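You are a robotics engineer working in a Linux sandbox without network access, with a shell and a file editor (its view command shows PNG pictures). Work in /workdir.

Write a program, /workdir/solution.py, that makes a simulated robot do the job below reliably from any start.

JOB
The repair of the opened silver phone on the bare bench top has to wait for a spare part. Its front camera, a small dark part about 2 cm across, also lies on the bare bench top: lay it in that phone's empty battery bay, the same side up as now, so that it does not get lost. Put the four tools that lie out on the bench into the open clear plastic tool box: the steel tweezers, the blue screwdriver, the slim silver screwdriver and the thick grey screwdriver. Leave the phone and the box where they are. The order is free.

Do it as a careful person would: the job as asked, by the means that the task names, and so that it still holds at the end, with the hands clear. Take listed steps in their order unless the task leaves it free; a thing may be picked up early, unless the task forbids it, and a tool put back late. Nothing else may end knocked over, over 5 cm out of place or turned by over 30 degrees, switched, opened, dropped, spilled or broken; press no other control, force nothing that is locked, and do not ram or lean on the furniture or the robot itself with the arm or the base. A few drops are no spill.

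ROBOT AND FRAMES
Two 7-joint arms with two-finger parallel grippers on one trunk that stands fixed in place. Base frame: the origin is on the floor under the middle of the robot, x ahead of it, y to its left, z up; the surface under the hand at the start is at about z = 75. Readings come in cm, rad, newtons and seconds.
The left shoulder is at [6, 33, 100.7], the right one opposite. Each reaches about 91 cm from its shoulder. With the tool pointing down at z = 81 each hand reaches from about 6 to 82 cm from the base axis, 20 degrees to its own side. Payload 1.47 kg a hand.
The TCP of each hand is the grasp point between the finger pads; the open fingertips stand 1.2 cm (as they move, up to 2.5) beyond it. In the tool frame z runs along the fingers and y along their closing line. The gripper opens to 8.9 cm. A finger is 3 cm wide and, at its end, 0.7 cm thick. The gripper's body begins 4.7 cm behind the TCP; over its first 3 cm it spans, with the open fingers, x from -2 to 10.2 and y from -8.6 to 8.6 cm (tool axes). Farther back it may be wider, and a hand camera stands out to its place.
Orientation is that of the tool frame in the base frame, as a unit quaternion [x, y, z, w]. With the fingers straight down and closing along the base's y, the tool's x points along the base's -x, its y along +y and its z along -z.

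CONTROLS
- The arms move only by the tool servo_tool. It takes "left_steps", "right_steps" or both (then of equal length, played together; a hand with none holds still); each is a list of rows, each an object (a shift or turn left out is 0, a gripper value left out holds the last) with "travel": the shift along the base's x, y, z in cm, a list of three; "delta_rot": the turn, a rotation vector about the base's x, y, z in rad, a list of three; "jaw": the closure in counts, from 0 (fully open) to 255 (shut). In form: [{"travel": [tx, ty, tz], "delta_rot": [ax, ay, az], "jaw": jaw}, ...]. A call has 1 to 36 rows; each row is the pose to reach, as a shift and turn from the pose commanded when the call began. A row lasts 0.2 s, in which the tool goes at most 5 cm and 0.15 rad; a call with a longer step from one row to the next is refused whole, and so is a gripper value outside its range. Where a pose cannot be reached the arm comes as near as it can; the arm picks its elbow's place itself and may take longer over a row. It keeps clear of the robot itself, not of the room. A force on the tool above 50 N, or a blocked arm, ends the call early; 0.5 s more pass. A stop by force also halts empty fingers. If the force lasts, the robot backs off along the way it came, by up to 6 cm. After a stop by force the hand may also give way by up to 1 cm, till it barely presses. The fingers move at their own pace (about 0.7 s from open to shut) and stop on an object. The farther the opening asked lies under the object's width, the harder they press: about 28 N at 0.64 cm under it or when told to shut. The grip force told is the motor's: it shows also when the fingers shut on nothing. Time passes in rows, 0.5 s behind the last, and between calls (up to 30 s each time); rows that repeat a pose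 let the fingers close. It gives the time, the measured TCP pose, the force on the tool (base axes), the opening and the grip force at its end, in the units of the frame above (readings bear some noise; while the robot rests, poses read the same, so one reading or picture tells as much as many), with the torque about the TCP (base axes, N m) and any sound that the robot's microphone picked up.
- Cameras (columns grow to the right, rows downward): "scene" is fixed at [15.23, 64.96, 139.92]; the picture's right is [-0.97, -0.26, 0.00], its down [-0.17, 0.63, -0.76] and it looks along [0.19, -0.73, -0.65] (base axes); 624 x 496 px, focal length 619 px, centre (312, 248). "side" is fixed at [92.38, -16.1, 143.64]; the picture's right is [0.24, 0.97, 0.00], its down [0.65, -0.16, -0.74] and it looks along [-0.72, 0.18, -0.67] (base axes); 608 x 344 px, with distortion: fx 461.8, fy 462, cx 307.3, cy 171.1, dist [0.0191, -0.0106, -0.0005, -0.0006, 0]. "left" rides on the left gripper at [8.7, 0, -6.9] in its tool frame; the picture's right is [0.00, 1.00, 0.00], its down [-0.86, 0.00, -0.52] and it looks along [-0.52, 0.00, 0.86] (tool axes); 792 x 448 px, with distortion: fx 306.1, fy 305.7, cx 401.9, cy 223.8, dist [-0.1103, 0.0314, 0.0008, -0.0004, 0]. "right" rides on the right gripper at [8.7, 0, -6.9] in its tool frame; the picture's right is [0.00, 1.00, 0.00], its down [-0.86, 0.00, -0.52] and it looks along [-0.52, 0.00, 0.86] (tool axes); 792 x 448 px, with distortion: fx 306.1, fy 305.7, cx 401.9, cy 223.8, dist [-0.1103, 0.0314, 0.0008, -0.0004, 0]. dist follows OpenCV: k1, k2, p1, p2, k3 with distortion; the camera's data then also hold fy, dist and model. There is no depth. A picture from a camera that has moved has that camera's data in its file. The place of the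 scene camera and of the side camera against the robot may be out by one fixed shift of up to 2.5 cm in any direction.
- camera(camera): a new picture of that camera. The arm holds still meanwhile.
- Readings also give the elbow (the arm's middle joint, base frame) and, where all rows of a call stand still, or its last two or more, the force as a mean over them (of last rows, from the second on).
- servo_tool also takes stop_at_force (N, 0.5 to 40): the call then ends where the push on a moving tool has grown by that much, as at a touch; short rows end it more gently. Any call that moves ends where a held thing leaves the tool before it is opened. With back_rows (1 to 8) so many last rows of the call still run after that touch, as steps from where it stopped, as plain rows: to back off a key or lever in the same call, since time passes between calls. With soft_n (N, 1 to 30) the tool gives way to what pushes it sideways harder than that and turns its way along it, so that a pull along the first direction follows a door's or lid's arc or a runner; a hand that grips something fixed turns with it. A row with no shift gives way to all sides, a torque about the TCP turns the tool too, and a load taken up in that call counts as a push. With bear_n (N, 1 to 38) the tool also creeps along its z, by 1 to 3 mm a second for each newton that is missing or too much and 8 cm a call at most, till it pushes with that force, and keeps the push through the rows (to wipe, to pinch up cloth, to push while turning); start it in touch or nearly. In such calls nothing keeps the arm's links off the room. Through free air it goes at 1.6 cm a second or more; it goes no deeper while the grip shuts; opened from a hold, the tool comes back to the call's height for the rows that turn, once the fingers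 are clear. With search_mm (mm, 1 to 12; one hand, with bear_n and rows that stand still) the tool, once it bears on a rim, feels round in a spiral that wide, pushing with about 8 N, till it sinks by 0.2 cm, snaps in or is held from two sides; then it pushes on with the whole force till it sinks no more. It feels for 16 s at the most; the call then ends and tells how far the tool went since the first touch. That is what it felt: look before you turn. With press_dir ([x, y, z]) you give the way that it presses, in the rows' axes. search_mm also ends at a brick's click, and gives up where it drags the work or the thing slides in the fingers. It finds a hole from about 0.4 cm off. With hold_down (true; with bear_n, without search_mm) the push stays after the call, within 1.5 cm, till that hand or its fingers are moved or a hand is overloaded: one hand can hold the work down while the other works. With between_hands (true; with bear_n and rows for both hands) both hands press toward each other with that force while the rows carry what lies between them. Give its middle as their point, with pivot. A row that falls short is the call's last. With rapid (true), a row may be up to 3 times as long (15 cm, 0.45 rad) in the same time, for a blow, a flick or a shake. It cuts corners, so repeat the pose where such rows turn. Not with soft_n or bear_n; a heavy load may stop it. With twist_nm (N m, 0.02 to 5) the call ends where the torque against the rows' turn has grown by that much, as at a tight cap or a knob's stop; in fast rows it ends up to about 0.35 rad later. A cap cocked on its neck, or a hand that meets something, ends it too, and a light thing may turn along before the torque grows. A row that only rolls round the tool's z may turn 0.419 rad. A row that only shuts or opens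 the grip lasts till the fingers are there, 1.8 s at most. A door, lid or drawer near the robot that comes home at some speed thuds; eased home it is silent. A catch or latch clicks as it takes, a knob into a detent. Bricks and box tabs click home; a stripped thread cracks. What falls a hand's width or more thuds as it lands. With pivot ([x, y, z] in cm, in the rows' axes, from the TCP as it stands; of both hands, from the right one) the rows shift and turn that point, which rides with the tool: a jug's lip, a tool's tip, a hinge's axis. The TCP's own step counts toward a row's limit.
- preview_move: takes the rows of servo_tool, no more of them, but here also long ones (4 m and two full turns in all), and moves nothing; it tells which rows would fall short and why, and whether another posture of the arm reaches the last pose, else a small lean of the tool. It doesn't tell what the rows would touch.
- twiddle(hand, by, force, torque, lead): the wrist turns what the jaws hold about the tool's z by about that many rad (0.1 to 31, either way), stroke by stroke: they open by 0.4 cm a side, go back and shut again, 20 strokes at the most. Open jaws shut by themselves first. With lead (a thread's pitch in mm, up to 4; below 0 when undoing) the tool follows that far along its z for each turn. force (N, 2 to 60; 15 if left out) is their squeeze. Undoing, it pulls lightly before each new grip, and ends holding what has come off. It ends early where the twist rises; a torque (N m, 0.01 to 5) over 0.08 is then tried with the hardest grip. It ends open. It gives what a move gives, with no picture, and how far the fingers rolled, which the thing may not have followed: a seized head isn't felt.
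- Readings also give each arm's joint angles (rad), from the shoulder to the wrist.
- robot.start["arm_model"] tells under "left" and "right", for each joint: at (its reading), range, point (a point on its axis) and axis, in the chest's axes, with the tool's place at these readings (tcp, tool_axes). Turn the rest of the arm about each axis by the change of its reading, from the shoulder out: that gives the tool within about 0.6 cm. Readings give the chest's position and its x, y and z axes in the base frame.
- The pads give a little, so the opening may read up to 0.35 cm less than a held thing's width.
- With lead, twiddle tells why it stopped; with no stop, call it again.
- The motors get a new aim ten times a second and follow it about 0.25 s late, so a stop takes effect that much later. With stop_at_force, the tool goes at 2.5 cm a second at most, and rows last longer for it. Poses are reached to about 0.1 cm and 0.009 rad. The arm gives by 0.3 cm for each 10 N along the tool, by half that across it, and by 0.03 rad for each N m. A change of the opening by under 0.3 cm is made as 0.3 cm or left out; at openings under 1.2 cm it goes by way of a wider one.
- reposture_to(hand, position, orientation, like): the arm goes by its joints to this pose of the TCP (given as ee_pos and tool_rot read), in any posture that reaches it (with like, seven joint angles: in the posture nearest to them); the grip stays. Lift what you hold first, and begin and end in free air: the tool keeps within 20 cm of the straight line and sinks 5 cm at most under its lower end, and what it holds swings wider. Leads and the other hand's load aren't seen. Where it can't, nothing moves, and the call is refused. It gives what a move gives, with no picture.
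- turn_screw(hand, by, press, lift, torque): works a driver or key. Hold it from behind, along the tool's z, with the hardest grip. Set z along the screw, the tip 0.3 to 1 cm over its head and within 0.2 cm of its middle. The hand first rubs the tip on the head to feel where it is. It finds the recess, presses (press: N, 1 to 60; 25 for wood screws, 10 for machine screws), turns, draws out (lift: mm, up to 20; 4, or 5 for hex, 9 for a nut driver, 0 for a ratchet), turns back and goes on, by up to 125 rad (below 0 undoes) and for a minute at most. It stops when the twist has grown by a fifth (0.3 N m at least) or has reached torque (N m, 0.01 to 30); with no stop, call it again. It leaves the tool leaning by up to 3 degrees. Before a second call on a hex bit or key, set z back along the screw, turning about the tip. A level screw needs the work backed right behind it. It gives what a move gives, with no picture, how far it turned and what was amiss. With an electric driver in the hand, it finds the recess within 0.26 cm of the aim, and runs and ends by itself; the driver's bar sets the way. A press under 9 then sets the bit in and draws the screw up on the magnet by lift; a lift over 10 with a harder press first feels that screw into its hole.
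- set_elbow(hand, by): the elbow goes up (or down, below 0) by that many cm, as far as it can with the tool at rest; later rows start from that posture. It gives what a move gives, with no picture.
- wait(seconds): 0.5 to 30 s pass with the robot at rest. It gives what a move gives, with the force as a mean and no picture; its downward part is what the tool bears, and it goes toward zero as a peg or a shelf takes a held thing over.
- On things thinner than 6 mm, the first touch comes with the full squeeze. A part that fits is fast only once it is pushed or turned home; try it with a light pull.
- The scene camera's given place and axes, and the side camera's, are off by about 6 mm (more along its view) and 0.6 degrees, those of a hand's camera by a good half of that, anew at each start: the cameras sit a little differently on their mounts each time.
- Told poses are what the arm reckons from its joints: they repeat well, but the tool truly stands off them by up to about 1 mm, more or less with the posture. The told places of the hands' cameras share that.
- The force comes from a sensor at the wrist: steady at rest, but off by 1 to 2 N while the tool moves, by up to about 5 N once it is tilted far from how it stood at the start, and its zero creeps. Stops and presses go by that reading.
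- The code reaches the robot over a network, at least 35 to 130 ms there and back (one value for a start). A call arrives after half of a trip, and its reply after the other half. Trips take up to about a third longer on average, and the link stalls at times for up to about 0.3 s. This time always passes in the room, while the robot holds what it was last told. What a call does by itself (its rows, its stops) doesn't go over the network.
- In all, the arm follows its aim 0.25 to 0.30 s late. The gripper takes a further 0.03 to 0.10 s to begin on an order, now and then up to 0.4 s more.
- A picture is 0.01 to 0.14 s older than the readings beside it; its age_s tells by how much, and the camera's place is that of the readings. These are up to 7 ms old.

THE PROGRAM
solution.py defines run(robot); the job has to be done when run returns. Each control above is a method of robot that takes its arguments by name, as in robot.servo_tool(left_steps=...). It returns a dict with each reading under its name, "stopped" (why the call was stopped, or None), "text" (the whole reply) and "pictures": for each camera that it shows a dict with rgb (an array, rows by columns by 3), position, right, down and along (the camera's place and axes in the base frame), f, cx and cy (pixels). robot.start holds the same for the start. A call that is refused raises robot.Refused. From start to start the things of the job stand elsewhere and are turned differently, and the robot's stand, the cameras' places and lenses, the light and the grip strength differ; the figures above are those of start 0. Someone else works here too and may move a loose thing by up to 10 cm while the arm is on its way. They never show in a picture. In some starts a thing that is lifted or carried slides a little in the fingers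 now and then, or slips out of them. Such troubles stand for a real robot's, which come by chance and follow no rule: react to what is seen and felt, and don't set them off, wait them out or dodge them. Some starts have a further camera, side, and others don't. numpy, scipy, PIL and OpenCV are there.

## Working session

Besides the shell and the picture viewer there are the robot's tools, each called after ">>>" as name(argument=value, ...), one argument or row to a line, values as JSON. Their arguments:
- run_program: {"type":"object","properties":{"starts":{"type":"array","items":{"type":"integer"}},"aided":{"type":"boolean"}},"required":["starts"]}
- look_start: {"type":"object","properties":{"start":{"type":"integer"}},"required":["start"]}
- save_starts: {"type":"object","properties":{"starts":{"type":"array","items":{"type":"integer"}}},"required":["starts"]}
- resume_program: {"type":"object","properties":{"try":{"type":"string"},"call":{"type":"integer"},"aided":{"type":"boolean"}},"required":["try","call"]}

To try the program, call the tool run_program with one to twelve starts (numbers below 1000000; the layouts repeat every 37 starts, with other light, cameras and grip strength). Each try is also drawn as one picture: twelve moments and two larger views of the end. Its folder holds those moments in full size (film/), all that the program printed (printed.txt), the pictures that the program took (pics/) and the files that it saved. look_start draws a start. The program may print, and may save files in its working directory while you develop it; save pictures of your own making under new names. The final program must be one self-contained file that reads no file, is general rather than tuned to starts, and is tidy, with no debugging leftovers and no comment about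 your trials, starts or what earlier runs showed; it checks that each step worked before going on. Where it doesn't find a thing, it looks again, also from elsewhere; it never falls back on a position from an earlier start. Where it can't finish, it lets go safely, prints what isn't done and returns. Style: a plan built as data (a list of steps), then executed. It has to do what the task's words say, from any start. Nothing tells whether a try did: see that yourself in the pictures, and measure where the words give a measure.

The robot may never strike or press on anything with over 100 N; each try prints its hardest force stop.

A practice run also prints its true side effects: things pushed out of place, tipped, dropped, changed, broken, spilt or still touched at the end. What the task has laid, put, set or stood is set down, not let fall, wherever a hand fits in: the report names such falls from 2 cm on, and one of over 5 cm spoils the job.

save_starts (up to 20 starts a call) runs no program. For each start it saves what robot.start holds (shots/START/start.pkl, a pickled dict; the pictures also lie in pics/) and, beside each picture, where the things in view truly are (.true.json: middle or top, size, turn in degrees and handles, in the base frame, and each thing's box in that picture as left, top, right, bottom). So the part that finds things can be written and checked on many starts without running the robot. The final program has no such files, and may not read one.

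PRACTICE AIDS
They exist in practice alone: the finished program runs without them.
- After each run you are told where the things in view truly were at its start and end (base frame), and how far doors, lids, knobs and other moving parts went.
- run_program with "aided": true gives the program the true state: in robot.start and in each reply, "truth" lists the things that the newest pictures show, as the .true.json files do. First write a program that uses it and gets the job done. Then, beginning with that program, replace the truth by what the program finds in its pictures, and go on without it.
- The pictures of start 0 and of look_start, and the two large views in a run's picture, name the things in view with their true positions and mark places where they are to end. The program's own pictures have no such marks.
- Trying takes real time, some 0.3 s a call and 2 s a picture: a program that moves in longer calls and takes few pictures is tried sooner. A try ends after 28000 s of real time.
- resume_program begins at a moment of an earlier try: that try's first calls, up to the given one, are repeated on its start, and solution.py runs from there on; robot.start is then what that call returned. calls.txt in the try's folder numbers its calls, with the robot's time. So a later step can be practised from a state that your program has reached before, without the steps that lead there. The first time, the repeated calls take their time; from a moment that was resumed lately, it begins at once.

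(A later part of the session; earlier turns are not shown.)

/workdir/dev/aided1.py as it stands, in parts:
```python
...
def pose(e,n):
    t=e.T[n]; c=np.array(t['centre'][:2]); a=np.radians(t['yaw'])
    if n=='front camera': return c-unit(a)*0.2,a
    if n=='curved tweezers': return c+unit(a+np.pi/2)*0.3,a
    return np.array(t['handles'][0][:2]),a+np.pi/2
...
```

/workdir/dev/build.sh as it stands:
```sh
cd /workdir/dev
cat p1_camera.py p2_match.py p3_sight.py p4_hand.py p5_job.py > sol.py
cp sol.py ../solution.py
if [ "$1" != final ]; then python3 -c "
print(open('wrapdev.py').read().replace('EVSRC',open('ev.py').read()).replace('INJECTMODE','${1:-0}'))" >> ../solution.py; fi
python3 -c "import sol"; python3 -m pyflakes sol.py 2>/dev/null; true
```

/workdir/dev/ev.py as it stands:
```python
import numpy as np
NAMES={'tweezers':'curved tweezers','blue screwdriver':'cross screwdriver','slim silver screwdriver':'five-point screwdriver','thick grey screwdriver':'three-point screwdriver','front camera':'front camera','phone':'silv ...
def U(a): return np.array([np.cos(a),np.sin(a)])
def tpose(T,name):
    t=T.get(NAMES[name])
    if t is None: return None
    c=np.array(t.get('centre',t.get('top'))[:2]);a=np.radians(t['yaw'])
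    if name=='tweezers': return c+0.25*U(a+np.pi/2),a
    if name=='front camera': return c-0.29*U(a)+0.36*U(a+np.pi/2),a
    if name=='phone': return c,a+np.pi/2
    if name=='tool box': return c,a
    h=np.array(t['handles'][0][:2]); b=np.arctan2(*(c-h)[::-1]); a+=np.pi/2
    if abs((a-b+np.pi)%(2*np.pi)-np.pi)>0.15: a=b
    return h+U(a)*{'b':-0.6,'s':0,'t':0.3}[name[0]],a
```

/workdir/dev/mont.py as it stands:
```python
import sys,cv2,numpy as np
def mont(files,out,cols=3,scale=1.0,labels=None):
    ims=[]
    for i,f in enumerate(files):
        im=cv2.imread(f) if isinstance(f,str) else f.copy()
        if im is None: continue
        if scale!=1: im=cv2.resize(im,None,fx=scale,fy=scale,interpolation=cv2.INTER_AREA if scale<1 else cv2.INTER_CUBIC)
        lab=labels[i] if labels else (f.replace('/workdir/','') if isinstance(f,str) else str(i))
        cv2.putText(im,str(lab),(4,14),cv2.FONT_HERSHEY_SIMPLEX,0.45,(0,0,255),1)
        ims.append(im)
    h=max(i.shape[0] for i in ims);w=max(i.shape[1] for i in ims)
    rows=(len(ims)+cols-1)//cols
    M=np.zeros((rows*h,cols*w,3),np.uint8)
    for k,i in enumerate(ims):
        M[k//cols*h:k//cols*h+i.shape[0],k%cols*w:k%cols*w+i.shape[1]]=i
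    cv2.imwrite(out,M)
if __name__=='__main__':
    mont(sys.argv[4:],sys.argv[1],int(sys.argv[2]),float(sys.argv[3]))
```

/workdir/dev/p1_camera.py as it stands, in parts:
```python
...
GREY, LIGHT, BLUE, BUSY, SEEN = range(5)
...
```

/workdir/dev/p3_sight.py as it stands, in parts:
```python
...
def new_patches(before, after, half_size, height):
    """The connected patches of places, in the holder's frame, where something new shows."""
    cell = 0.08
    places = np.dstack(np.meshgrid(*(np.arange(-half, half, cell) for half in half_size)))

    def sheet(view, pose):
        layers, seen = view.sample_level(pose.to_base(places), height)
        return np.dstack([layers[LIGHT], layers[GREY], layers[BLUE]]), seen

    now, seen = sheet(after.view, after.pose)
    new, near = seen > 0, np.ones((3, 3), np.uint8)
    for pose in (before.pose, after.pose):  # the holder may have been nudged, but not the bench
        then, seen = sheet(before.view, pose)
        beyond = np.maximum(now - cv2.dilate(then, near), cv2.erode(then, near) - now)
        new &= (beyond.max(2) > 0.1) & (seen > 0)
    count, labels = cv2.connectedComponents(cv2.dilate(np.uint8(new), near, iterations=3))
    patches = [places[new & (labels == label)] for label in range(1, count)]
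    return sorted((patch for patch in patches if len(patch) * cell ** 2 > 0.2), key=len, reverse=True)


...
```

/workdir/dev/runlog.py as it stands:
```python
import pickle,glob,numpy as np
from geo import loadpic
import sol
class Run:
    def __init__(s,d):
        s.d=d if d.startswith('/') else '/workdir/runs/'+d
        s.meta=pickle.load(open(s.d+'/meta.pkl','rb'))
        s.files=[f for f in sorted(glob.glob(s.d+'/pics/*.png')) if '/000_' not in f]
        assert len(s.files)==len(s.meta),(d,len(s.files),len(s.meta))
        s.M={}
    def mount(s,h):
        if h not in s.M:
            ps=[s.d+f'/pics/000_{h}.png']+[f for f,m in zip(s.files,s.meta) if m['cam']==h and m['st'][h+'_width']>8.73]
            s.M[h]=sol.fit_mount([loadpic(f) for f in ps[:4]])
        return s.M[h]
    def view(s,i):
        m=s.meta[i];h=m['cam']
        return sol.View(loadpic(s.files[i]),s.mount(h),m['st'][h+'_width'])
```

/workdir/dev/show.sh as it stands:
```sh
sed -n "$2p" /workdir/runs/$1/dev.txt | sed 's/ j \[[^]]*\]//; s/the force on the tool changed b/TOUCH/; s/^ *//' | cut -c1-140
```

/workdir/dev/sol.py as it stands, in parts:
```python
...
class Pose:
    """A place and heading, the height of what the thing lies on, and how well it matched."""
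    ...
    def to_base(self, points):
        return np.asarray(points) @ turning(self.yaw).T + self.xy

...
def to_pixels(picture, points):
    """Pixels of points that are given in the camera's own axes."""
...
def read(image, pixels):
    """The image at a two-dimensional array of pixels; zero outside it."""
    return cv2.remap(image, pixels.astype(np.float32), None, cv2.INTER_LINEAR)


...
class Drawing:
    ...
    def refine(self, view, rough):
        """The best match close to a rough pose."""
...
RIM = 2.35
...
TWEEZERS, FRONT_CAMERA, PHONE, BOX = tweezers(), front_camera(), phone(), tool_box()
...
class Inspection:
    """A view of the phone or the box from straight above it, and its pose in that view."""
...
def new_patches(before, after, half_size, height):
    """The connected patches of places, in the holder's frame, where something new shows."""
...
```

>>> run_program(
  starts=[2,12,26,9],
  aided=true,
)

```text
start 2: the program ran to its end; ended at 464 s after 209 calls; force stops 0; side effects: none; picture: runs/010_start2/film.png
truly, at the start (base frame, cm): front camera middle [39.1, 16.0, 75.2], turned -26.0 degrees; silver housing battery bay top [41.6, 23.9, 75.1], turned -90.0 degrees; curved tweezers middle [45.6, 5.7, 75.1], turned 80.0 degrees; clear tool box top [44.3, -27.9, 75.2], turned 71.0 degrees; five-point screwdriver middle [36.2, -10.0, 75.6], turned -90.0 degrees; cross screwdriver middle [36.8, -5.0, 75.7], turned -91.0 degrees; three-point screwdriver middle [37.2, -14.0, 75.8], turned -97.0 degrees; fan rotor middle [54.7, 30.9, 115.6], turned to -0.2 degrees (shut 0.0, open 360.0); fan dial middle [51.6, 38.1, 95.1], turned to 0.0 degrees (shut 0.0, open 120.0); tilting fan head middle [54.7, 33.9,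 115.7], turned to -0.0 degrees (shut 0.0, open 30.0); logic board middle [42.9, 22.1, 75.3], turned -90.0 degrees; opened phone middle [42.0, 23.0, 75.3], turned -90.0 degrees; speaker module middle [37.0, 21.0, 75.3], turned -90.0 degrees; rear camera middle [48.1, 20.9, 75.3], turned -90.0 degrees; tweezer arm middle [45.2, 4.8, 75.5], turned to 3.2 degrees (shut 0.0, open 3.0); table fan middle [55.1, 37.4, 93.5], turned -90.0 degrees
truly, at the end (base frame, cm): front camera middle [40.3, 23.6, 75.3], turned 0.0 degrees; silver housing battery bay top [41.6, 23.9, 75.1], turned -90.0 degrees; curved tweezers middle [42.8, -26.7, 76.3], turned -111.0 degrees; clear tool box top [44.3, -27.8, 75.2], turned 71.0 degrees; five-point screwdriver middle [47.1, -28.8, 76.6], turned 154.0 degrees; cross screwdriver middle [42.1, -25.9, 76.8], turned 161.0 degrees; three-point screwdriver middle [44.6, -27.3, 77.0], turned 157.0 degrees; brass-capped screwdriver swivel middle [43.2, -34.8, 75.8], turned to 18.5 degrees (shut 0.0, open 360.0); flat screwdriver swivel middle [44.9, -36.0, 75.9], turned to -0.1 degrees (shut 0.0, open 360.0); cotton wad middle [40.7, -32.5, 75.8]; flat screwdriver middle [47.1, -31.1, 75.9], turned -24.0 degrees; brass-capped screwdriver middle [46.0, -29.4, 75.7], turned -28.0 degrees; ring magnet middle [42.9, -28.6, 75.7], turned 70.0 degrees; tweezer arm middle [43.4, -26.0, 76.7], turned to 3.2 degrees (shut 0.0, open 3.0); tool box middle [44.4, -27.9, 76.2], turned 71.0 degrees; three-point screwdriver swivel middle [46.4, -22.1, 76.9], turned to -41.7 degrees (shut 0.0, open 360.0)
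truly, parts that move: fan rotor turns from 0 (shut) to 360 (open) degrees: -0.2 at the start, -0.2 to -0.2 on the way, -0.2 at the end; fan dial turns from 0 (shut) to 120 (open) degrees: 0 at the start, 0 to 0 on the way, 0 at the end; tilting fan head turns from 0 (shut) to 30 (open) degrees: -0 at the start, -0 to -0 on the way, -0 at the end; tweezer arm turns from 0 (shut) to 3 (open) degrees: 3.2 at the start, -0 to 3.2 on the way, 3.2 at the end; three-point screwdriver swivel turns from 0 (shut) to 360 (open) degrees: 0 at the start, -47.7 to 1.5 on the way, -41.7 at the end; five-point screwdriver swivel turns from 0 (shut) to 360 (open) degrees: 0.1 at the start, -0.6 to 65.9 on the way, 65.9 at the end; tool box lid turns from 0 (shut) to 188 (open) degrees: 188 at the start, 188 to 188 on the way, 188 at the end; cross screwdriver swivel turns from 0 (shut) to 360 (open) degrees: 0.1 at the start, -0.1 to 2 on the way, -0 at the end
Setback: the thick grey screwdriver first had to be drawn into the open
Setback: the tweezers had moved
Setback: the tweezers had moved
Setback: the tweezers had moved
Setback: the tweezers had moved
Setback: the fingers did not close on the tweezers
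Setback: the tweezers could not be found again
Setback: the fingers did not close on the tweezers
Setback: the tweezers had moved
Setback: the tweezers had moved
Setback: the tweezers had moved
Not done: tweezers into the tool box.

start 12: the program ran to its end; ended at 312 s after 135 calls; force stops 0; side effects: none; picture: runs/010_start12/film.png
truly, at the start (base frame, cm): front camera middle [41.0, 14.0, 75.2], turned -90.0 degrees; silver housing battery bay top [46.6, 23.9, 75.1], turned -90.0 degrees; curved tweezers middle [40.8, 0.7, 75.1], turned -177.0 degrees; clear tool box top [49.1, -26.0, 75.2], turned 90.0 degrees; five-point screwdriver middle [41.2, -10.0, 75.6], turned -90.0 degrees; cross screwdriver middle [41.8, -5.0, 75.7], turned -91.0 degrees; three-point screwdriver middle [41.8, -15.0, 75.8], turned -90.0 degrees; fan dial middle [56.6, 38.1, 95.1], turned to 0.0 degrees (shut 0.0, open 120.0); fan rotor middle [59.7, 30.9, 115.6], turned to -0.2 degrees (shut 0.0, open 360.0); logic board middle [47.9, 22.1, 75.3], turned -90.0 degrees; tilting fan head middle [59.7, 33.9, 115.7], turned to -0.0 degrees (shut 0.0, open 30.0); opened phone middle [47.0, 23.0, 75.3], turned -90.0 degrees; rear camera middle [53.1, 20.9, 75.3], turned -90.0 degrees; speaker module middle [42.0, 21.0, 75.3], turned -90.0 degrees; rubber press block middle [48.6, -19.0, 75.6], turned 90.0 degrees; three-point screwdriver swivel middle [36.2, -15.0, 75.9], turned to -0.0 degrees (shut 0.0, open 360.0)
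truly, at the end (base frame, cm): front camera middle [45.3, 23.6, 75.3], turned -1.0 degrees; silver housing battery bay top [46.6, 23.9, 75.1], turned -90.0 degrees; curved tweezers middle [47.0, -25.0, 76.3], turned -88.0 degrees; clear tool box top [48.9, -25.9, 75.2], turned 91.0 degrees; five-point screwdriver middle [51.7, -26.1, 76.6], turned 172.0 degrees; cross screwdriver middle [46.1, -25.0, 76.8], turned -179.0 degrees; three-point screwdriver middle [49.0, -25.3, 77.0], turned -179.0 degrees; cotton wad middle [47.1, -31.4, 75.8]; brass-capped screwdriver swivel middle [50.3, -32.8, 75.8], turned to -0.6 degrees (shut 0.0, open 360.0); tool box lid middle [38.6, -26.1, 76.1], turned to 188.0 degrees (shut 0.0, open 188.0); flat screwdriver swivel middle [52.2, -33.4, 75.9], turned to -0.0 degrees (shut 0.0, open 360.0); ring magnet middle [47.9, -27.2, 75.7], turned 90.0 degrees; tweezer arm middle [47.2, -24.1, 76.7], turned to 3.2 degrees (shut 0.0, open 3.0); brass-capped screwdriver middle [51.0, -26.8, 75.7], turned -7.0 degrees; flat screwdriver middle [52.6, -28.0, 75.9], turned -4.0 degrees; tool box middle [49.0, -25.9, 76.2], turned 91.0 degrees
truly, parts that move: fan dial turns from 0 (shut) to 120 (open) degrees: 0 at the start, 0 to 0 on the way, 0 at the end; fan rotor turns from 0 (shut) to 360 (open) degrees: -0.2 at the start, -0.2 to -0.2 on the way, -0.2 at the end; tilting fan head turns from 0 (shut) to 30 (open) degrees: -0 at the start, -0 to -0 on the way, -0 at the end; three-point screwdriver swivel turns from 0 (shut) to 360 (open) degrees: -0 at the start, -3.6 to 0.3 on the way, -0.3 at the end; tool box lid turns from 0 (shut) to 188 (open) degrees: 188 at the start, 188 to 188 on the way, 188 at the end; five-point screwdriver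 swivel turns from 0 (shut) to 360 (open) degrees: 0.1 at the start, -3.6 to 99.8 on the way, 99.8 at the end; cross screwdriver swivel turns from 0 (shut) to 360 (open) degrees: 0.1 at the start, -6.7 to 0.1 on the way, -4.9 at the end; brass-capped screwdriver swivel turns from 0 (shut) to 360 (open) degrees: -0.1 at the start, -0.6 to 1.5 on the way, -0.6 at the end
Setback: the front camera had moved
Setback: the front camera lay otherwise than expected
Setback: the thick grey screwdriver first had to be drawn into the open

start 26: the program ran to its end; ended at 1817 s after 780 calls; force stops 0; side effects: none; picture: runs/010_start26/film.png
truly, at the start (base frame, cm): front camera middle [34.2, 13.3, 75.2], turned 154.0 degrees; silver housing battery bay top [41.6, 23.9, 75.1], turned -90.0 degrees; curved tweezers middle [45.1, 14.5, 75.1], turned 3.0 degrees; clear tool box top [32.3, -29.0, 75.2], turned 1.0 degrees; five-point screwdriver middle [36.2, -10.0, 75.6], turned -90.0 degrees; cross screwdriver middle [36.8, -5.0, 75.7], turned -91.0 degrees; three-point screwdriver middle [37.2, -14.9, 76.6], turned -91.0 degrees; fan rotor middle [54.7, 30.9, 115.6], turned to -0.2 degrees (shut 0.0, open 360.0); tweezer arm middle [44.1, 14.7, 75.5], turned to 3.2 degrees (shut 0.0, open 3.0); fan dial middle [51.6, 38.1, 95.1], turned to 0.0 degrees (shut 0.0, open 120.0); logic board middle [42.9, 22.1, 75.3], turned -90.0 degrees; rear camera middle [48.1, 20.9, 75.3], turned -90.0 degrees; tilting fan head middle [54.7, 33.9, 115.7], turned to -0.0 degrees (shut 0.0, open 30.0); opened phone middle [42.0, 23.0, 75.3], turned -90.0 degrees; speaker module middle [37.0, 21.0, 75.3], turned -90.0 degrees; speaker module middle [64.9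, 10.6, 80.0], turned -85.0 degrees
truly, at the end (base frame, cm): front camera middle [39.8, 24.3, 75.3], turned 179.0 degrees; silver housing battery bay top [41.6, 23.9, 75.1], turned -90.0 degrees; curved tweezers middle [33.0, -26.1, 76.3], turned -178.0 degrees; clear tool box top [31.7, -27.1, 75.2], turned 1.0 degrees; five-point screwdriver middle [31.9, -30.1, 75.8], turned 86.0 degrees; cross screwdriver middle [36.6, -5.4, 75.7], turned -95.0 degrees; three-point screwdriver middle [34.1, -23.6, 77.8], turned 22.0 degrees; five-point screwdriver swivel middle [38.4, -30.8, 76.1], turned to 35.9 degrees (shut 0.0, open 360.0); three-point screwdriver swivel middle [36.2, -28.6, 76.5], turned to -45.2 degrees (shut 0.0, open 360.0); rubber press block middle [38.8, -26.5, 75.6], turned 1.0 degrees; tweezer arm middle [33.9, -26.4, 76.6], turned to 2.9 degrees (shut 0.0, open 3.0); tool box middle [31.7, -27.3, 76.2], turned 1.0 degrees; flat screwdriver middle [29.6, -31.1, 75.9], turned -97.0 degrees; brass-capped screwdriver middle [30.9, -28.9, 75.7], turned -94.0 degrees; ring magnet middle [30.5, -26.1, 75.7], turned 1.0 degrees; fan dial middle [51.6, 38.1, 95.1], turned to 0.0 degrees (shut 0.0, open 120.0)
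truly, parts that move: fan rotor turns from 0 (shut) to 360 (open) degrees: -0.2 at the start, -0.2 to -0.2 on the way, -0.2 at the end; tweezer arm turns from 0 (shut) to 3 (open) degrees: 3.2 at the start, -0 to 3.2 on the way, 2.9 at the end; fan dial turns from 0 (shut) to 120 (open) degrees: 0 at the start, 0 to 0 on the way, 0 at the end; tilting fan head turns from 0 (shut) to 30 (open) degrees: -0 at the start, -0 to -0 on the way, -0 at the end; three-point screwdriver swivel turns from 0 (shut) to 360 (open) degrees: -0 at the start, -45.2 to 43.1 on the way, -45.2 at the end; tool box lid turns from 0 (shut) to 188 (open) degrees: 188 at the start, 188 to 188 on the way, 188 at the end; flat screwdriver swivel turns from 0 (shut) to 360 (open) degrees: 0 at the start, -0.1 to 0.2 on the way, 0.2 at the end; brass-capped screwdriver swivel turns from 0 (shut) to 360 (open) degrees: -0.1 at the start, -17.4 to 2.5 on the way, -1.9 at the end
Setback: the tweezers had moved
Setback: the tweezers lay otherwise than expected
Setback: the fingers did not close on the tweezers
Setback: the tool box had moved
Setback: the tool box had moved
Setback: the tool box had moved
Setback: the tool box had moved
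Setback: the tool box had moved
Setback: the tool box had moved
Setback: the tool box had moved
Setback: the tool box had moved
Setback: the tool box had moved
Setback: the tool box had moved
Setback: the thick grey screwdriver could not be found again
Setback: the right hand lost its hold
Setback: the fingers met something beside the thick grey screwdriver
Setback: the fingers did not close on the thick grey screwdriver
Setback: the fingers met something beside the thick grey screwdriver
Setback: the fingers met something beside the thick grey screwdriver
Setback: the thick grey screwdriver first had to be drawn into the open
Setback: the tool box had moved
Setback: the tool box had moved
Setback: the tool box had moved
Setback: the tool box had moved
Setback: the tool box had moved
Setback: the tool box had moved
Setback: the tool box had moved
Setback: the tool box had moved
Setback: the tool box had moved
Setback: the tool box had moved
Not done: blue screwdriver into the tool box.

start 9: the program ran to its end; ended at 1600 s after 682 calls; force stops 0; side effects: none; picture: runs/010_start9/film.png
truly, at the start (base frame, cm): front camera middle [38.3, 10.4, 75.2], turned -42.0 degrees; silver housing battery bay top [41.6, 18.9, 75.1], turned -90.0 degrees; curved tweezers middle [47.4, 6.2, 75.1], turned 67.0 degrees; clear tool box top [40.5, -39.7, 75.2], turned 79.0 degrees; five-point screwdriver middle [36.2, -15.0, 75.6], turned -90.0 degrees; cross screwdriver middle [36.8, -10.0, 75.7], turned -91.0 degrees; three-point screwdriver middle [36.8, -20.0, 75.8], turned -90.0 degrees; fan rotor middle [54.7, 25.9, 115.6], turned to -0.2 degrees (shut 0.0, open 360.0); tilting fan head middle [54.7, 28.9, 115.7], turned to -0.0 degrees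 (shut 0.0, open 30.0); fan dial middle [51.6, 33.1, 95.1], turned to 0.0 degrees (shut 0.0, open 120.0); tweezer arm middle [46.8, 5.4, 75.5], turned to 3.2 degrees (shut 0.0, open 3.0); rear camera middle [48.1, 15.9, 75.3], turned -90.0 degrees; logic board middle [42.9, 17.1, 75.3], turned -90.0 degrees; opened phone middle [42.0, 18.0, 75.3], turned -90.0 degrees; speaker module middle [37.0, 16.0, 75.3], turned -90.0 degrees; speaker module middle [64.9, 5.6, 80.0], turned -85.0 degrees
truly, at the end (base frame, cm): front camera middle [40.2, 18.7, 75.3], turned -1.0 degrees; silver housing battery bay top [41.6, 18.9, 75.1], turned -90.0 degrees; curved tweezers middle [38.1, -38.8, 76.3], turned -97.0 degrees; clear tool box top [40.5, -39.7, 75.2], turned 79.0 degrees; five-point screwdriver middle [43.4, -40.4, 76.6], turned 163.0 degrees; cross screwdriver middle [37.2, -10.5, 75.7], turned -88.0 degrees; three-point screwdriver middle [40.9, -38.8, 77.0], turned 170.0 degrees; three-point screwdriver swivel middle [42.0, -33.4, 76.9], turned to 35.6 degrees (shut 0.0, open 360.0); tweezer arm middle [38.5, -37.9, 76.7], turned to 3.2 degrees (shut 0.0, open 3.0); five-point screwdriver swivel middle [45.4, -34.2, 76.1], turned to 68.2 degrees (shut 0.0, open 360.0); rubber press block middle [41.3, -32.7, 75.6], turned 80.0 degrees; tool box middle [40.6, -39.7, 76.2], turned 79.0 degrees; ring magnet middle [39.3, -40.7, 75.7], turned 79.0 degrees; brass-capped screwdriver middle [42.5, -41.0, 75.7], turned -21.0 degrees; flat screwdriver middle [43.8, -42.5, 75.9], turned -17.0 degrees; cotton wad middle [37.6, -44.7, 75.8]
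truly, parts that move: fan rotor turns from 0 (shut) to 360 (open) degrees: -0.2 at the start, -0.2 to -0.2 on the way, -0.2 at the end; tilting fan head turns from 0 (shut) to 30 (open) degrees: -0 at the start, -0 to -0 on the way, -0 at the end; fan dial turns from 0 (shut) to 120 (open) degrees: 0 at the start, 0 to 0 on the way, 0 at the end; tweezer arm turns from 0 (shut) to 3 (open) degrees: 3.2 at the start, 0 to 3.2 on the way, 3.2 at the end; three-point screwdriver swivel turns from 0 (shut) to 360 (open) degrees: -0 at the start, -0.2 to 35.6 on the way, 35.6 at the end; five-point screwdriver swivel turns from 0 (shut) to 360 (open) degrees: 0.1 at the start, -0 to 69.1 on the way, 68.2 at the end; tool box lid turns from 0 (shut) to 188 (open) degrees: 188 at the start, 188 to 188 on the way, 188 at the end; cross screwdriver swivel turns from 0 (shut) to 360 (open) degrees: 0.1 at the start, -11.6 to 13.7 on the way, 0 at the end
Setback: the front camera had moved
Setback: the front camera lay otherwise than expected
Setback: right hand: stopped in row 10 (right hand): the held thing left the tool; the commanded pose is now the measured one
Setback: the tool box had moved
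Setback: the tool box had moved
Setback: the tool box had moved
Setback: the tool box had moved
Setback: the tool box had moved
Setback: the tool box had moved
Setback: the tool box had moved
Setback: the tool box had moved
Setback: the tool box had moved
Setback: the tool box had moved
Setback: the tool box had moved
Setback: the tool box had moved
Setback: the tool box had moved
Setback: the tool box had moved
Setback: the tool box had moved
Setback: the tool box had moved
Setback: the tool box had moved
Setback: the tool box had moved
Setback: the tool box had moved
Setback: the tool box had moved
Not done: blue screwdriver into the tool box.
```

```bash
cd /workdir; for s in 2 12 9; do echo == $s; grep -n "find_at\|CONFIRM\|grip along" runs/010_start$s/dev.txt | cut -c1-150 | head -14; done;  echo; grep -n "find tweez" runs/010_start2/dev.txt | head -8; grep -n "LAY\|SETB" runs/010_start26/dev.txt | grep -v "box had\|LAY blue" | head -30
```

```text
== 2
57:  find_at_phone ['front camera'] (40.15,23.71,-1) l=0.2 s=0.89 err(0.14,-0.25,-0.8)
58:CONFIRM True true in holder [-1.6  0.1] 0 z 75.3 tilt 0
100:  find_at_box ['tweezers'] (42.58,-26.99,248) l=0.0 s=0.00 err(0.26,-0.39,-2.4)
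101:CONFIRM True true in holder [0.5 1.5] 179 z 76.3 tilt 2
137:  find_at_box ['blue screwdriver'] (42.60,-25.16,250) l=0.0 s=0.00 err(0.65,0.34,-0.6)
138:CONFIRM True true in holder [2.7 2.6] -180 z 76.8 tilt 89
143:  grip along 0.0 w 1.10 op 2.90 room 0.70
174:  find_at_box ['slim silver screwdriver'] (47.70,-26.00,250) l=0.0 s=0.00 err(-1.62,0.05,-0.3)
175:CONFIRM True true in holder [ 1.2 -2.5] 179 z 76.7 tilt 87
180:  grip along 4.0 w 0.72 op 1.87 room 0.58
197:  find_at_box ['thick grey screwdriver'] (40.63,-28.82,83) l=0.0 s=0.00 err(4.56,-18.93,83.7)
198:CONFIRM True true in holder [14.4 13.3] -72 z 75.8 tilt 90
217:  grip along -1.5 w 1.10 op 2.90 room 0.28
227:  grip along -1.5 w 1.10 op 2.90 room 0.34
== 12
44:  grip along 0.0 w 1.00 op 2.15 room 0.33
45:  grip along 0.0 w 1.00 op 2.80 room 0.56
46:  grip along 0.0 w 1.00 op 2.15 room 0.33
47:  grip along 0.0 w 1.00 op 2.80 room 0.56
51:  grip along 0.0 w 1.00 op 2.80 room 0.53
79:  find_at_phone ['front camera'] (45.21,23.89,-1) l=0.2 s=0.89 err(0.19,-0.07,-0.2)
80:CONFIRM True true in holder [-1.6  0.1] -1 z 75.3 tilt 0
119:  find_at_box ['tweezers'] (47.73,-24.03,270) l=0.0 s=0.00 err(-1.07,0.28,-0.1)
120:CONFIRM True true in holder [0.9 1.6] -180 z 76.3 tilt 2
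156:  find_at_box ['blue screwdriver'] (46.24,-23.66,93) l=0.0 s=0.00 err(0.26,0.14,-178.1)
157:CONFIRM True true in holder [2.5 2.8] -180 z 76.8 tilt 89
192:  find_at_box ['slim silver screwdriver'] (51.45,-22.73,270) l=0.0 s=0.00 err(-2.07,0.12,-1.8)
193:CONFIRM True true in holder [ 1.1 -2.5] -179 z 76.7 tilt 88
198:  grip along 5.0 w 0.30 op 1.45 room 0.78
== 9
73:  find_at_phone ['front camera'] (39.86,18.95,-2) l=0.2 s=0.90 err(-0.06,-0.11,-0.8)
74:CONFIRM True true in holder [-1.7  0.2] -1 z 75.3 tilt 0
104:  find_at_box ['tweezers'] None
105:CONFIRM False true in holder [37.4 -1.8] -12 z 75.1 tilt 0
149:  find_at_box ['tweezers'] (39.54,-38.19,258) l=0.0 s=0.00 err(-0.75,0.47,-2.3)
150:CONFIRM True true in holder [0.5 1.7] -179 z 76.3 tilt 2
669:  find_at_box ['slim silver screwdriver'] (43.86,-37.28,259) l=0.0 s=0.00 err(-1.81,0.36,-1.4)
670:CONFIRM True true in holder [ 1.2 -2.5] -179 z 76.7 tilt 88
707:  find_at_box ['thick grey screwdriver'] (40.44,-38.22,-111) l=2.4 s=0.35 err(-0.22,-0.35,-11.2)
708:CONFIRM False true in holder [ 1.2 -0. ] -179 z 77.0 tilt 91
743:  find_at_box ['thick grey screwdriver'] (41.53,-37.47,248) l=0.0 s=0.00 err(-0.49,0.30,-11.8)
744:CONFIRM True true in holder [ 1.9 -0.3] -179 z 77.0 tilt 91

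9:  find tweezers 25 None  TRUE (45.35,5.74,80) l=0.0 s=0.00
18:  find tweezers 25 (45.24,5.66,80) l=0.0 s=0.88  err(-0.10,0.10,0.0)
66:  find tweezers 2 (45.25,5.67,80) l=0.0 s=0.92  err(-0.09,0.08,0.3)
202:  find tweezers 25 (33.07,-10.24,177) l=0.0 s=0.62  err(-11.64,-15.66,-70.5)
209:  find tweezers 25 None  TRUE (43.23,-26.89,-112) l=0.0 s=0.00
216:  find tweezers 2 (32.62,-9.54,176) l=0.0 s=0.63  err(-12.12,-16.34,-71.6)
226:  find tweezers 2 (32.66,-9.59,176) l=0.0 s=0.63  err(-12.08,-16.29,-71.8)
236:  find tweezers 2 (32.64,-9.59,176) l=0.0 s=0.63  err(-12.08,-16.31,-71.8)
22:LAY front camera
59:LAY tweezers
71:SETBACK the tweezers had moved
73:LAY tweezers
78:SETBACK the tweezers lay otherwise than expected
79:LAY tweezers
119:LAY tweezers
132:SETBACK the fingers did not close on the tweezers
138:LAY tweezers
647:LAY slim silver screwdriver
693:LAY thick grey screwdriver
698:SETBACK the thick grey screwdriver could not be found again
704:LAY thick grey screwdriver
750:LAY thick grey screwdriver
784:LAY thick grey screwdriver
813:SETBACK the right hand lost its hold
821:LAY thick grey screwdriver
827:SETBACK the fingers met something beside the thick grey screwdriver
834:LAY thick grey screwdriver
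848:SETBACK the fingers did not close on the thick grey screwdriver
854:LAY thick grey screwdriver
861:SETBACK the fingers met something beside the thick grey screwdriver
868:LAY thick grey screwdriver
875:SETBACK the fingers met something beside the thick grey screwdriver
882:LAY thick grey screwdriver
908:SETBACK the thick grey screwdriver first had to be drawn into the open
```

```bash
cd /workdir/dev; cat > vdiff.py <<'E'
import numpy as np, glob, sys, sol, cv2
from sol import *
from runlog import Run
from ev import *
from mont import mont
def insp(R,i):
    m=R.meta[i]; th=BOX if m['cam']=='right' else PHONE; v=R.view(i)
    return Inspection(v,th.drawing.refine(v,Pose(*tpose(m['T'],th.name))))
def idx(R,cam='right'): return [i for i,m in enumerate(R.meta) if m['tag'].startswith('inspect') and m['cam']==cam]
def orth(I,half,h,cell=0.05):
    pl=np.dstack(np.meshgrid(*(np.arange(-x,x,cell) for x in half)))
    pts=np.dstack([I.pose.to_base(pl),np.full(pl.shape[:2],75+h)])
    return read(np.ascontiguousarray(I.view.picture['rgb'][...,::-1]),to_pixels(I.view.picture,(pts-I.view.place)@I.view.axes))
def trio(R,i,j,half=(12,8),cell=0.05):
    a,b=insp(R,i),insp(R,j); h=RIM if R.meta[i]['cam']=='right' else 0.5
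    A,B=orth(a,half,h,cell),orth(b,half,h,cell); C=B//2
    for k,p in enumerate(new_patches(a,b,np.array(half)-0.1,h)):
        for q in p: cv2.circle(C,tuple(np.int32((q+half)/cell)),1,[(0,0,255),(0,255,0),(255,255,0),(0,255,255)][k%4],-1)
    return [A,B,C]
if __name__=='__main__':
    ims=[];lab=[]
    for arg in sys.argv[1:]:
        d,a,b=arg.split(','); R=Run(d); I=idx(R); ims+=trio(R,I[int(a)],I[int(b)]); lab+=[arg]*3
    mont(ims,'/workdir/pics/m.png',3,1.0,lab)
E
python3 - <<'E'
from vdiff import *
for d in ('010_start2','010_start9','010_start26'):
    R=Run(d); print(d,[(k,R.meta[i]['tag'][8:11]) for k,i in enumerate(idx(R))])
E
bash show.sh 010_start2 180,198
```

```text
010_start2 [(0, 'twe'), (1, 'twe'), (2, 'blu'), (3, 'sli'), (4, 'thi'), (5, 'twe'), (6, 'twe'), (7, 'twe'), (8, 'thi')]
010_start9 [(0, 'twe'), (1, 'twe'), (2, 'twe'), (3, 'blu'), (4, 'blu'), (5, 'blu'), (6, 'blu'), (7, 'blu'), (8, 'blu'), (9, 'blu'), (10, 'blu'), (11, 'blu'), (12, 'sli'), (13, 'sli'), (14, 'thi'), (15, 'thi'), (16, 'blu'), (17, 'blu'), (18, 'blu'), (19, 'blu'), (20, 'blu'), (21, 'blu'), (22, 'blu'), (23, 'blu'), (24, 'blu')]
010_start26 [(0, 'twe'), (1, 'twe'), (2, 'twe'), (3, 'twe'), (4, 'blu'), (5, 'blu'), (6, 'blu'), (7, 'blu'), (8, 'blu'), (9, 'blu'), (10, 'blu'), (11, 'blu'), (12, 'blu'), (13, 'sli'), (14, 'sli'), (15, 'thi'), (16, 'thi'), (17, 'thi'), (18, 'thi'), (19, 'thi'), (20, 'thi'), (21, 'thi'), (22, 'thi'), (23, 'thi'), (24, 'blu'), (25, 'blu'), (26, 'blu'), (27, 'blu'), (28, 'blu'), (29, 'blu'), (30, 'blu'), (31, 'blu'), (32, 'blu'), (33, 'blu')]
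grip along 4.0 w 0.72 op 1.87 room 0.58
mv 217.1 r [36.26, -14.05, 83.52] yaw 173 w 1.91 g 0.1 F [0.0, -0.1, 0.1] 
mv 218.8 r [40.05, -14.06, 80.31] yaw 172 w 1.91 g 0.1 F [-0.1, 0.3, -0.1] 
pic 24 pick:thick grey screwdriver
mv 221.2 r [40.05, -14.11, 77.99] yaw 172 w 1.91 g 0.0 F [0.2, -0.5, 0.3] 
mv 223.2 r [40.05, -14.08, 77.52] yaw 172 w 1.91 g 0.1 F [-0.1, -0.4, 0.0]  TOUCH
mv 229.9 r [40.03, -14.08, 77.51] yaw 172 w 0.84 g 3.4 F [-0.2, -0.3, 0.0] 
mv 232.7 r [40.03, -10.08, 77.77] yaw 172 w 0.84 g 3.2 F [-0.5, 0.4, -0.2] 
T three-point screwdriver [37.2, -9.7, 76.1] -97.0 89
mv 233.6 r [40.01, -10.1, 77.86] yaw 172 w 0.84 g 3.1 F [-0.4, -0.1, -0.3] 
mv 234.6 r [40.01, -10.1, 77.85] yaw 172 w 1.47 g 0.0 F [-0.2, -0.4, -0.1] 
T three-point screwdriver [37.3, -9.9, 75.8] -91.0 90
mv 236.5 r [40.0, -10.03, 83.47] yaw 172 w 1.47 g 0.1 F [-0.4, 0.0, 0.0] 
SETBACK the thick grey screwdriver first had to be drawn into the open
mv 239.9 r [44.37, -33.96, 93.05] yaw -90 w 8.88 g 0.2 F [-0.3, 0.6, 0.1] 
pic 25 inspect:thick grey screwdriver
find tool box 2 (44.19,-27.94,71) l=0.0 s=0.87  err(-0.16,0.06,0.2)
find_at_box ['thick grey screwdriver'] (40.63,-28.82,83) l=0.0 s=0.00 err(4.56,-18.93,83.7)
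CONFIRM True true in holder [14.4 13.3] -72 z 75.8 tilt 90
```

```bash
cd /workdir/dev; python3 vdiff.py 010_start2,0,1 010_start2,2,3 010_start2,3,4 010_start9,13,14
```

```text
(no output)
```

View /workdir/pics/m.png

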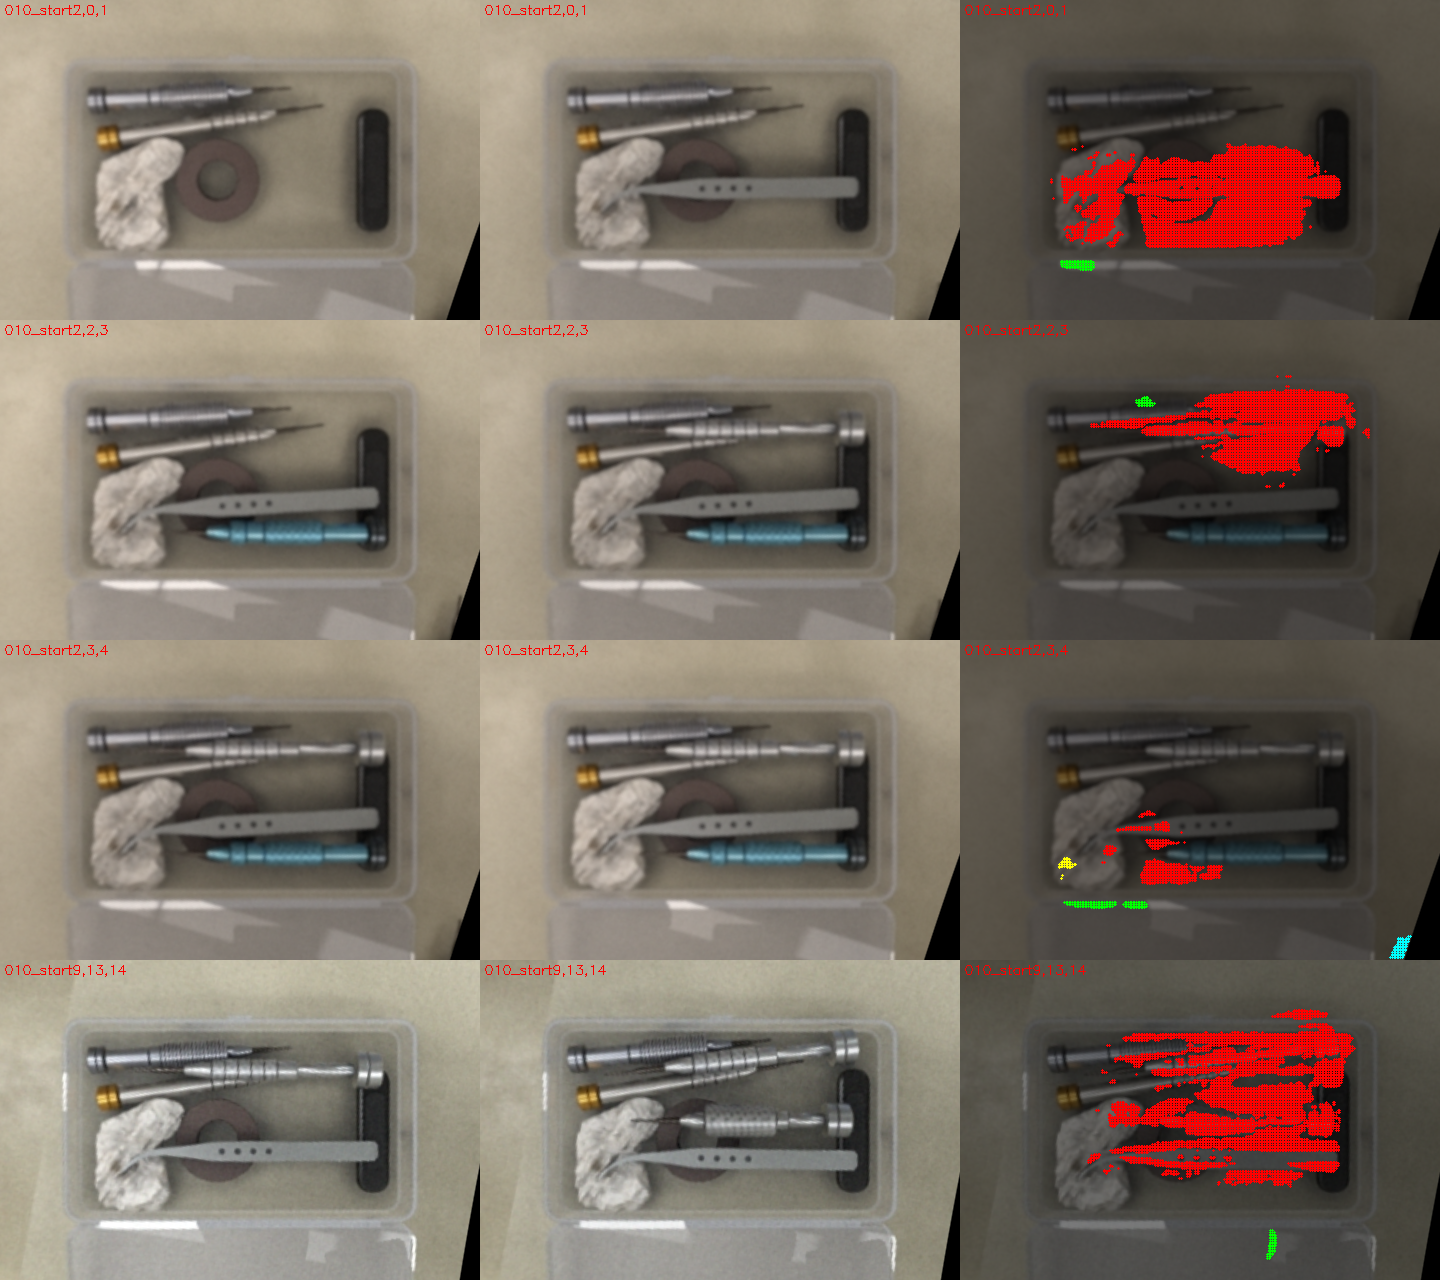

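```bash
cd /workdir/dev; grep -n "22[39]\.[29]" ../runs/010_start2/calls.txt | cut -c1-300; bash show.sh 010_start26 124,132; echo; bash show.sh 010_start26 693,783 | grep -v "^H\|^pic" | cut -c1-110
```

```text
94:94 223.2 s servo_tool
95:95 229.9 s servo_tool
mv 149.9 r [38.69, -29.39, 78.78] yaw -162 w 2.96 g 0.1 F [0.4, -0.6, 2.5]  TOUCH
mv 150.7 r [38.69, -29.39, 78.83] yaw -162 w 2.96 g 0.1 F [0.4, -0.6, 1.6] 
mv 152.9 r [38.67, -29.39, 78.83] yaw -162 w 0.0 g 20.8 F [0.1, -0.4, 0.6] 
H slide 6.43 side -2.15 dz -0.03 tilt 2
mv 153.7 r [38.68, -29.39, 78.93] yaw -162 w 0.0 g 20.9 F [0.0, -0.4, 0.5] 
H slide 6.44 side -2.15 dz -0.13 tilt 2
mv 154.7 r [38.68, -29.39, 78.93] yaw -162 w 0.61 g 0.0 F [-0.1, -0.2, 0.6] 
mv 156.4 r [38.66, -29.39, 83.53] yaw -162 w 0.61 g 0.0 F [-0.5, -0.4, 0.5] 
SETBACK the fingers did not close on the tweezers

LAY thick grey screwdriver
mv 901.8 r [35.84, -15.33, 83.48] yaw 7 w 8.88 g 0.0 F [-0.8, -0.5, 0.2] 
find thick grey screwdriver 2 None  TRUE (36.00,-14.69,1) l=0.0 s=0.00
find thick grey screwdriver 13 None  TRUE (36.00,-14.69,1) l=0.0 s=0.00
SETBACK the thick grey screwdriver could not be found again
mv 911.2 r [32.23, -34.98, 93.04] yaw -90 w 8.88 g 0.0 F [-0.7, -0.5, 0.1] 
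find tool box 2 (32.29,-29.28,1) l=0.0 s=0.59  err(-0.01,-0.18,-0.3)
find_at_box ['thick grey screwdriver'] None
CONFIRM False true in holder [ 4.  14.3] 0 z 76.5 tilt 90
LAY thick grey screwdriver
mv 914.8 r [42.08, -35.99, 98.47] yaw -90 w 8.88 g 0.1 F [-0.6, 0.1, 0.0] 
find thick grey screwdriver 25 (35.88,-14.72,-1) l=0.6 s=0.59  err(-0.12,-0.02,-2.0)
mv 921.0 r [41.97, 2.04, 99.48] yaw -90 w 8.88 g 0.0 F [-0.6, -0.6, -0.1] 
find thick grey screwdriver 25 (35.77,-15.06,4) l=0.8 s=0.60  err(-0.23,-0.36,3.2)
mv 926.9 r [35.77, -15.12, 83.54] yaw 4 w 8.88 g 0.0 F [0.1, -0.4, 0.1] 
find thick grey screwdriver 2 (36.74,-14.55,-1) l=0.6 s=0.56  err(0.74,0.14,-2.5)
mv 930.0 r [35.78, -15.09, 83.52] yaw 4 w 3.47 g 0.0 F [-0.6, -0.5, -0.1] 
mv 931.2 r [36.78, -14.58, 80.93] yaw -1 w 3.47 g 0.1 F [-0.8, -0.2, 0.0] 
mv 933.3 r [36.77, -14.54, 78.73] yaw -1 w 3.47 g 0.1 F [-0.4, -0.3, 0.1] 
mv 935.6 r [36.71, -14.56, 78.21] yaw -1 w 3.47 g 0.1 F [-0.8, -0.4, 1.1]  TOUCH
mv 936.4 r [36.74, -14.56, 78.35] yaw -1 w 3.47 g 0.5 F [-0.5, -0.7, 1.1] 
mv 938.6 r [36.65, -14.56, 78.27] yaw -1 w 1.63 g 27.0 F [-0.2, -0.9, 0.6] 
mv 940.2 r [36.64, -14.5, 81.98] yaw -1 w 1.63 g 26.2 F [-0.6, -0.6, -0.7] 
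T curved tweezers [32.3, -26.9, 76.3] 177.0 3
T clear tool box [31.5, -28.7, 75.2] -3.0 None
T five-point screwdriver [31.6, -31.6, 76.3] 80.0 92
T three-point screwdriver [36.9, -14.5, 80.1] -91.0 88
slide_in_hand ['thick grey screwdriver'] 0.0
mv 947.6 r [34.12, -29.53, 81.98] yaw -179 w 1.63 g 26.7 F [-0.3, -0.5, -0.6] 
T three-point screwdriver [33.6, -29.5, 80.1] 91.0 88
slide_in_hand ['thick grey screwdriver'] -0.2
mv 951.4 r [33.9, -29.44, 80.75] yaw -179 w 1.6 g 26.2 F [-0.6, -0.2, -0.3] 
T three-point screwdriver [33.4, -29.4, 78.8] 91.0 88
mv 956.5 r [33.91, -29.45, 78.71] yaw -179 w 1.6 g 26.4 F [-0.8, -0.8, 0.2]  TOUCH
T three-point screwdriver [33.4, -29.4, 76.8] 91.0 88
mv 957.3 r [33.92, -29.46, 78.8] yaw -179 w 1.6 g 26.3 F [-0.8, -0.4, -0.6] 
mv 958.3 r [33.92, -29.46, 78.8] yaw -179 w 2.27 g 0.0 F [-0.8, -0.7, -0.2] 
mv 959.9 r [33.85, -29.45, 83.56] yaw -179 w 2.27 g 0.1 F [-0.5, -0.2, -0.1] 
mv 963.1 r [32.32, -34.9, 93.0] yaw -90 w 8.88 g 0.2 F [-0.7, -0.3, -0.1] 
find tool box 2 (31.45,-28.79,-3) l=0.0 s=0.58  err(-0.04,-0.10,0.3)
find_at_box ['thick grey screwdriver'] (34.45,-29.85,-180) l=2.4 s=0.48 err(-0.14,0.24,-1.5)
CONFIRM False true in holder [ 2.8 -0.8] -175 z 76.7 tilt 87
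LAY thick grey screwdriver
mv 969.2 r [34.49, -29.89, 83.48] yaw 180 w 8.88 g 0.0 F [-0.1, -0.6, -0.3] 
mv 970.4 r [34.49, -29.9, 83.48] yaw 180 w 3.52 g 0.1 F [-0.3, -0.4, -0.2] 
mv 971.2 r [34.45, -29.87, 82.59] yaw -179 w 3.52 g 0.1 F [-0.1, 0.0, 0.0] 
mv 973.2 r [34.36, -29.81, 80.51] yaw -179 w 3.52 g 0.0 F [-0.1, -0.2, -0.1] 
mv 977.4 r [34.56, -29.85, 78.91] yaw -179 w 3.52 g 0.1 F [-0.5, -0.2, 0.4]  TOUCH
mv 978.2 r [34.54, -29.82, 79.02] yaw -179 w 3.52 g 0.1 F [-0.7, -0.4, -0.1] 
mv 980.4 r [34.55, -29.81, 79.03] yaw -179 w 1.68 g 27.8 F [-0.4, -0.2, -0.1] 
mv 982.0 r [34.53, -29.82, 82.35] yaw -179 w 1.68 g 27.8 F [-0.5, -0.2, -0.7] 
T three-point screwdriver [33.4, -29.8, 80.0] 92.0 87
slide_in_hand ['thick grey screwdriver'] 0.2
mv 983.6 r [33.42, -29.07, 82.31] yaw 177 w 1.68 g 28.2 F [-0.4, -0.3, -0.4] 
T three-point screwdriver [32.3, -29.0, 80.0] 89.0 87
slide_in_hand ['thick grey screwdriver'] 0.0
mv 988.2 r [33.23, -29.12, 80.67] yaw 177 w 1.68 g 28.2 F [-0.6, 0.0, -0.3] 
T three-point screwdriver [32.1, -29.0, 78.4] 89.0 87
mv 992.1 r [33.23, -29.15, 79.34] yaw 177 w 1.68 g 28.4 F [-0.3, -0.7, 0.3]  TOUCH
T three-point screwdriver [32.1, -29.1, 77.0] 89.0 87
mv 992.9 r [33.23, -29.13, 79.42] yaw 177 w 1.68 g 28.6 F [-0.2, -0.6, -0.5] 
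mv 993.8 r [33.23, -29.13, 79.42] yaw 177 w 2.37 g 0.1 F [-0.5, -0.5, -0.1] 
mv 995.4 r [33.19, -29.06, 83.58] yaw 177 w 2.37 g 0.1 F [-0.7, -0.6, 0.0] 
mv 998.6 r [32.33, -35.01, 92.99] yaw -90 w 8.83 g 0.0 F [-0.7, -0.6, -0.1] 
find tool box 2 (31.47,-28.77,-3) l=0.0 s=0.57  err(-0.03,-0.07,0.2)
find_at_box ['thick grey screwdriver'] (37.67,-31.09,-95) l=2.4 s=0.34 err(-4.66,1.57,88.2)
CONFIRM False true in holder [ 1.6 -0.5] -180 z 77.0 tilt 91
```

```bash
cd /workdir/dev; python3 - <<'E'
s=open('p3_sight.py').read()
s=s.replace('''        return np.dstack([layers[LIGHT], layers[GREY], layers[BLUE]]), seen
''','''        detail = layers[LIGHT] - cv2.GaussianBlur(layers[LIGHT], (0, 0), 0.4 / cell)
        return np.dstack([detail, layers[GREY], layers[BLUE]]), seen
''')
s=s.replace("beyond.max(2) > 0.1)","beyond.max(2) > 0.09)")
open('p3_sight.py','w').write(s)
E
bash build.sh; python3 vdiff.py 010_start26,0,1 010_start26,0,3 010_start26,14,16 010_start2,3,4 010_start9,13,14
```

```text
(no output)
```

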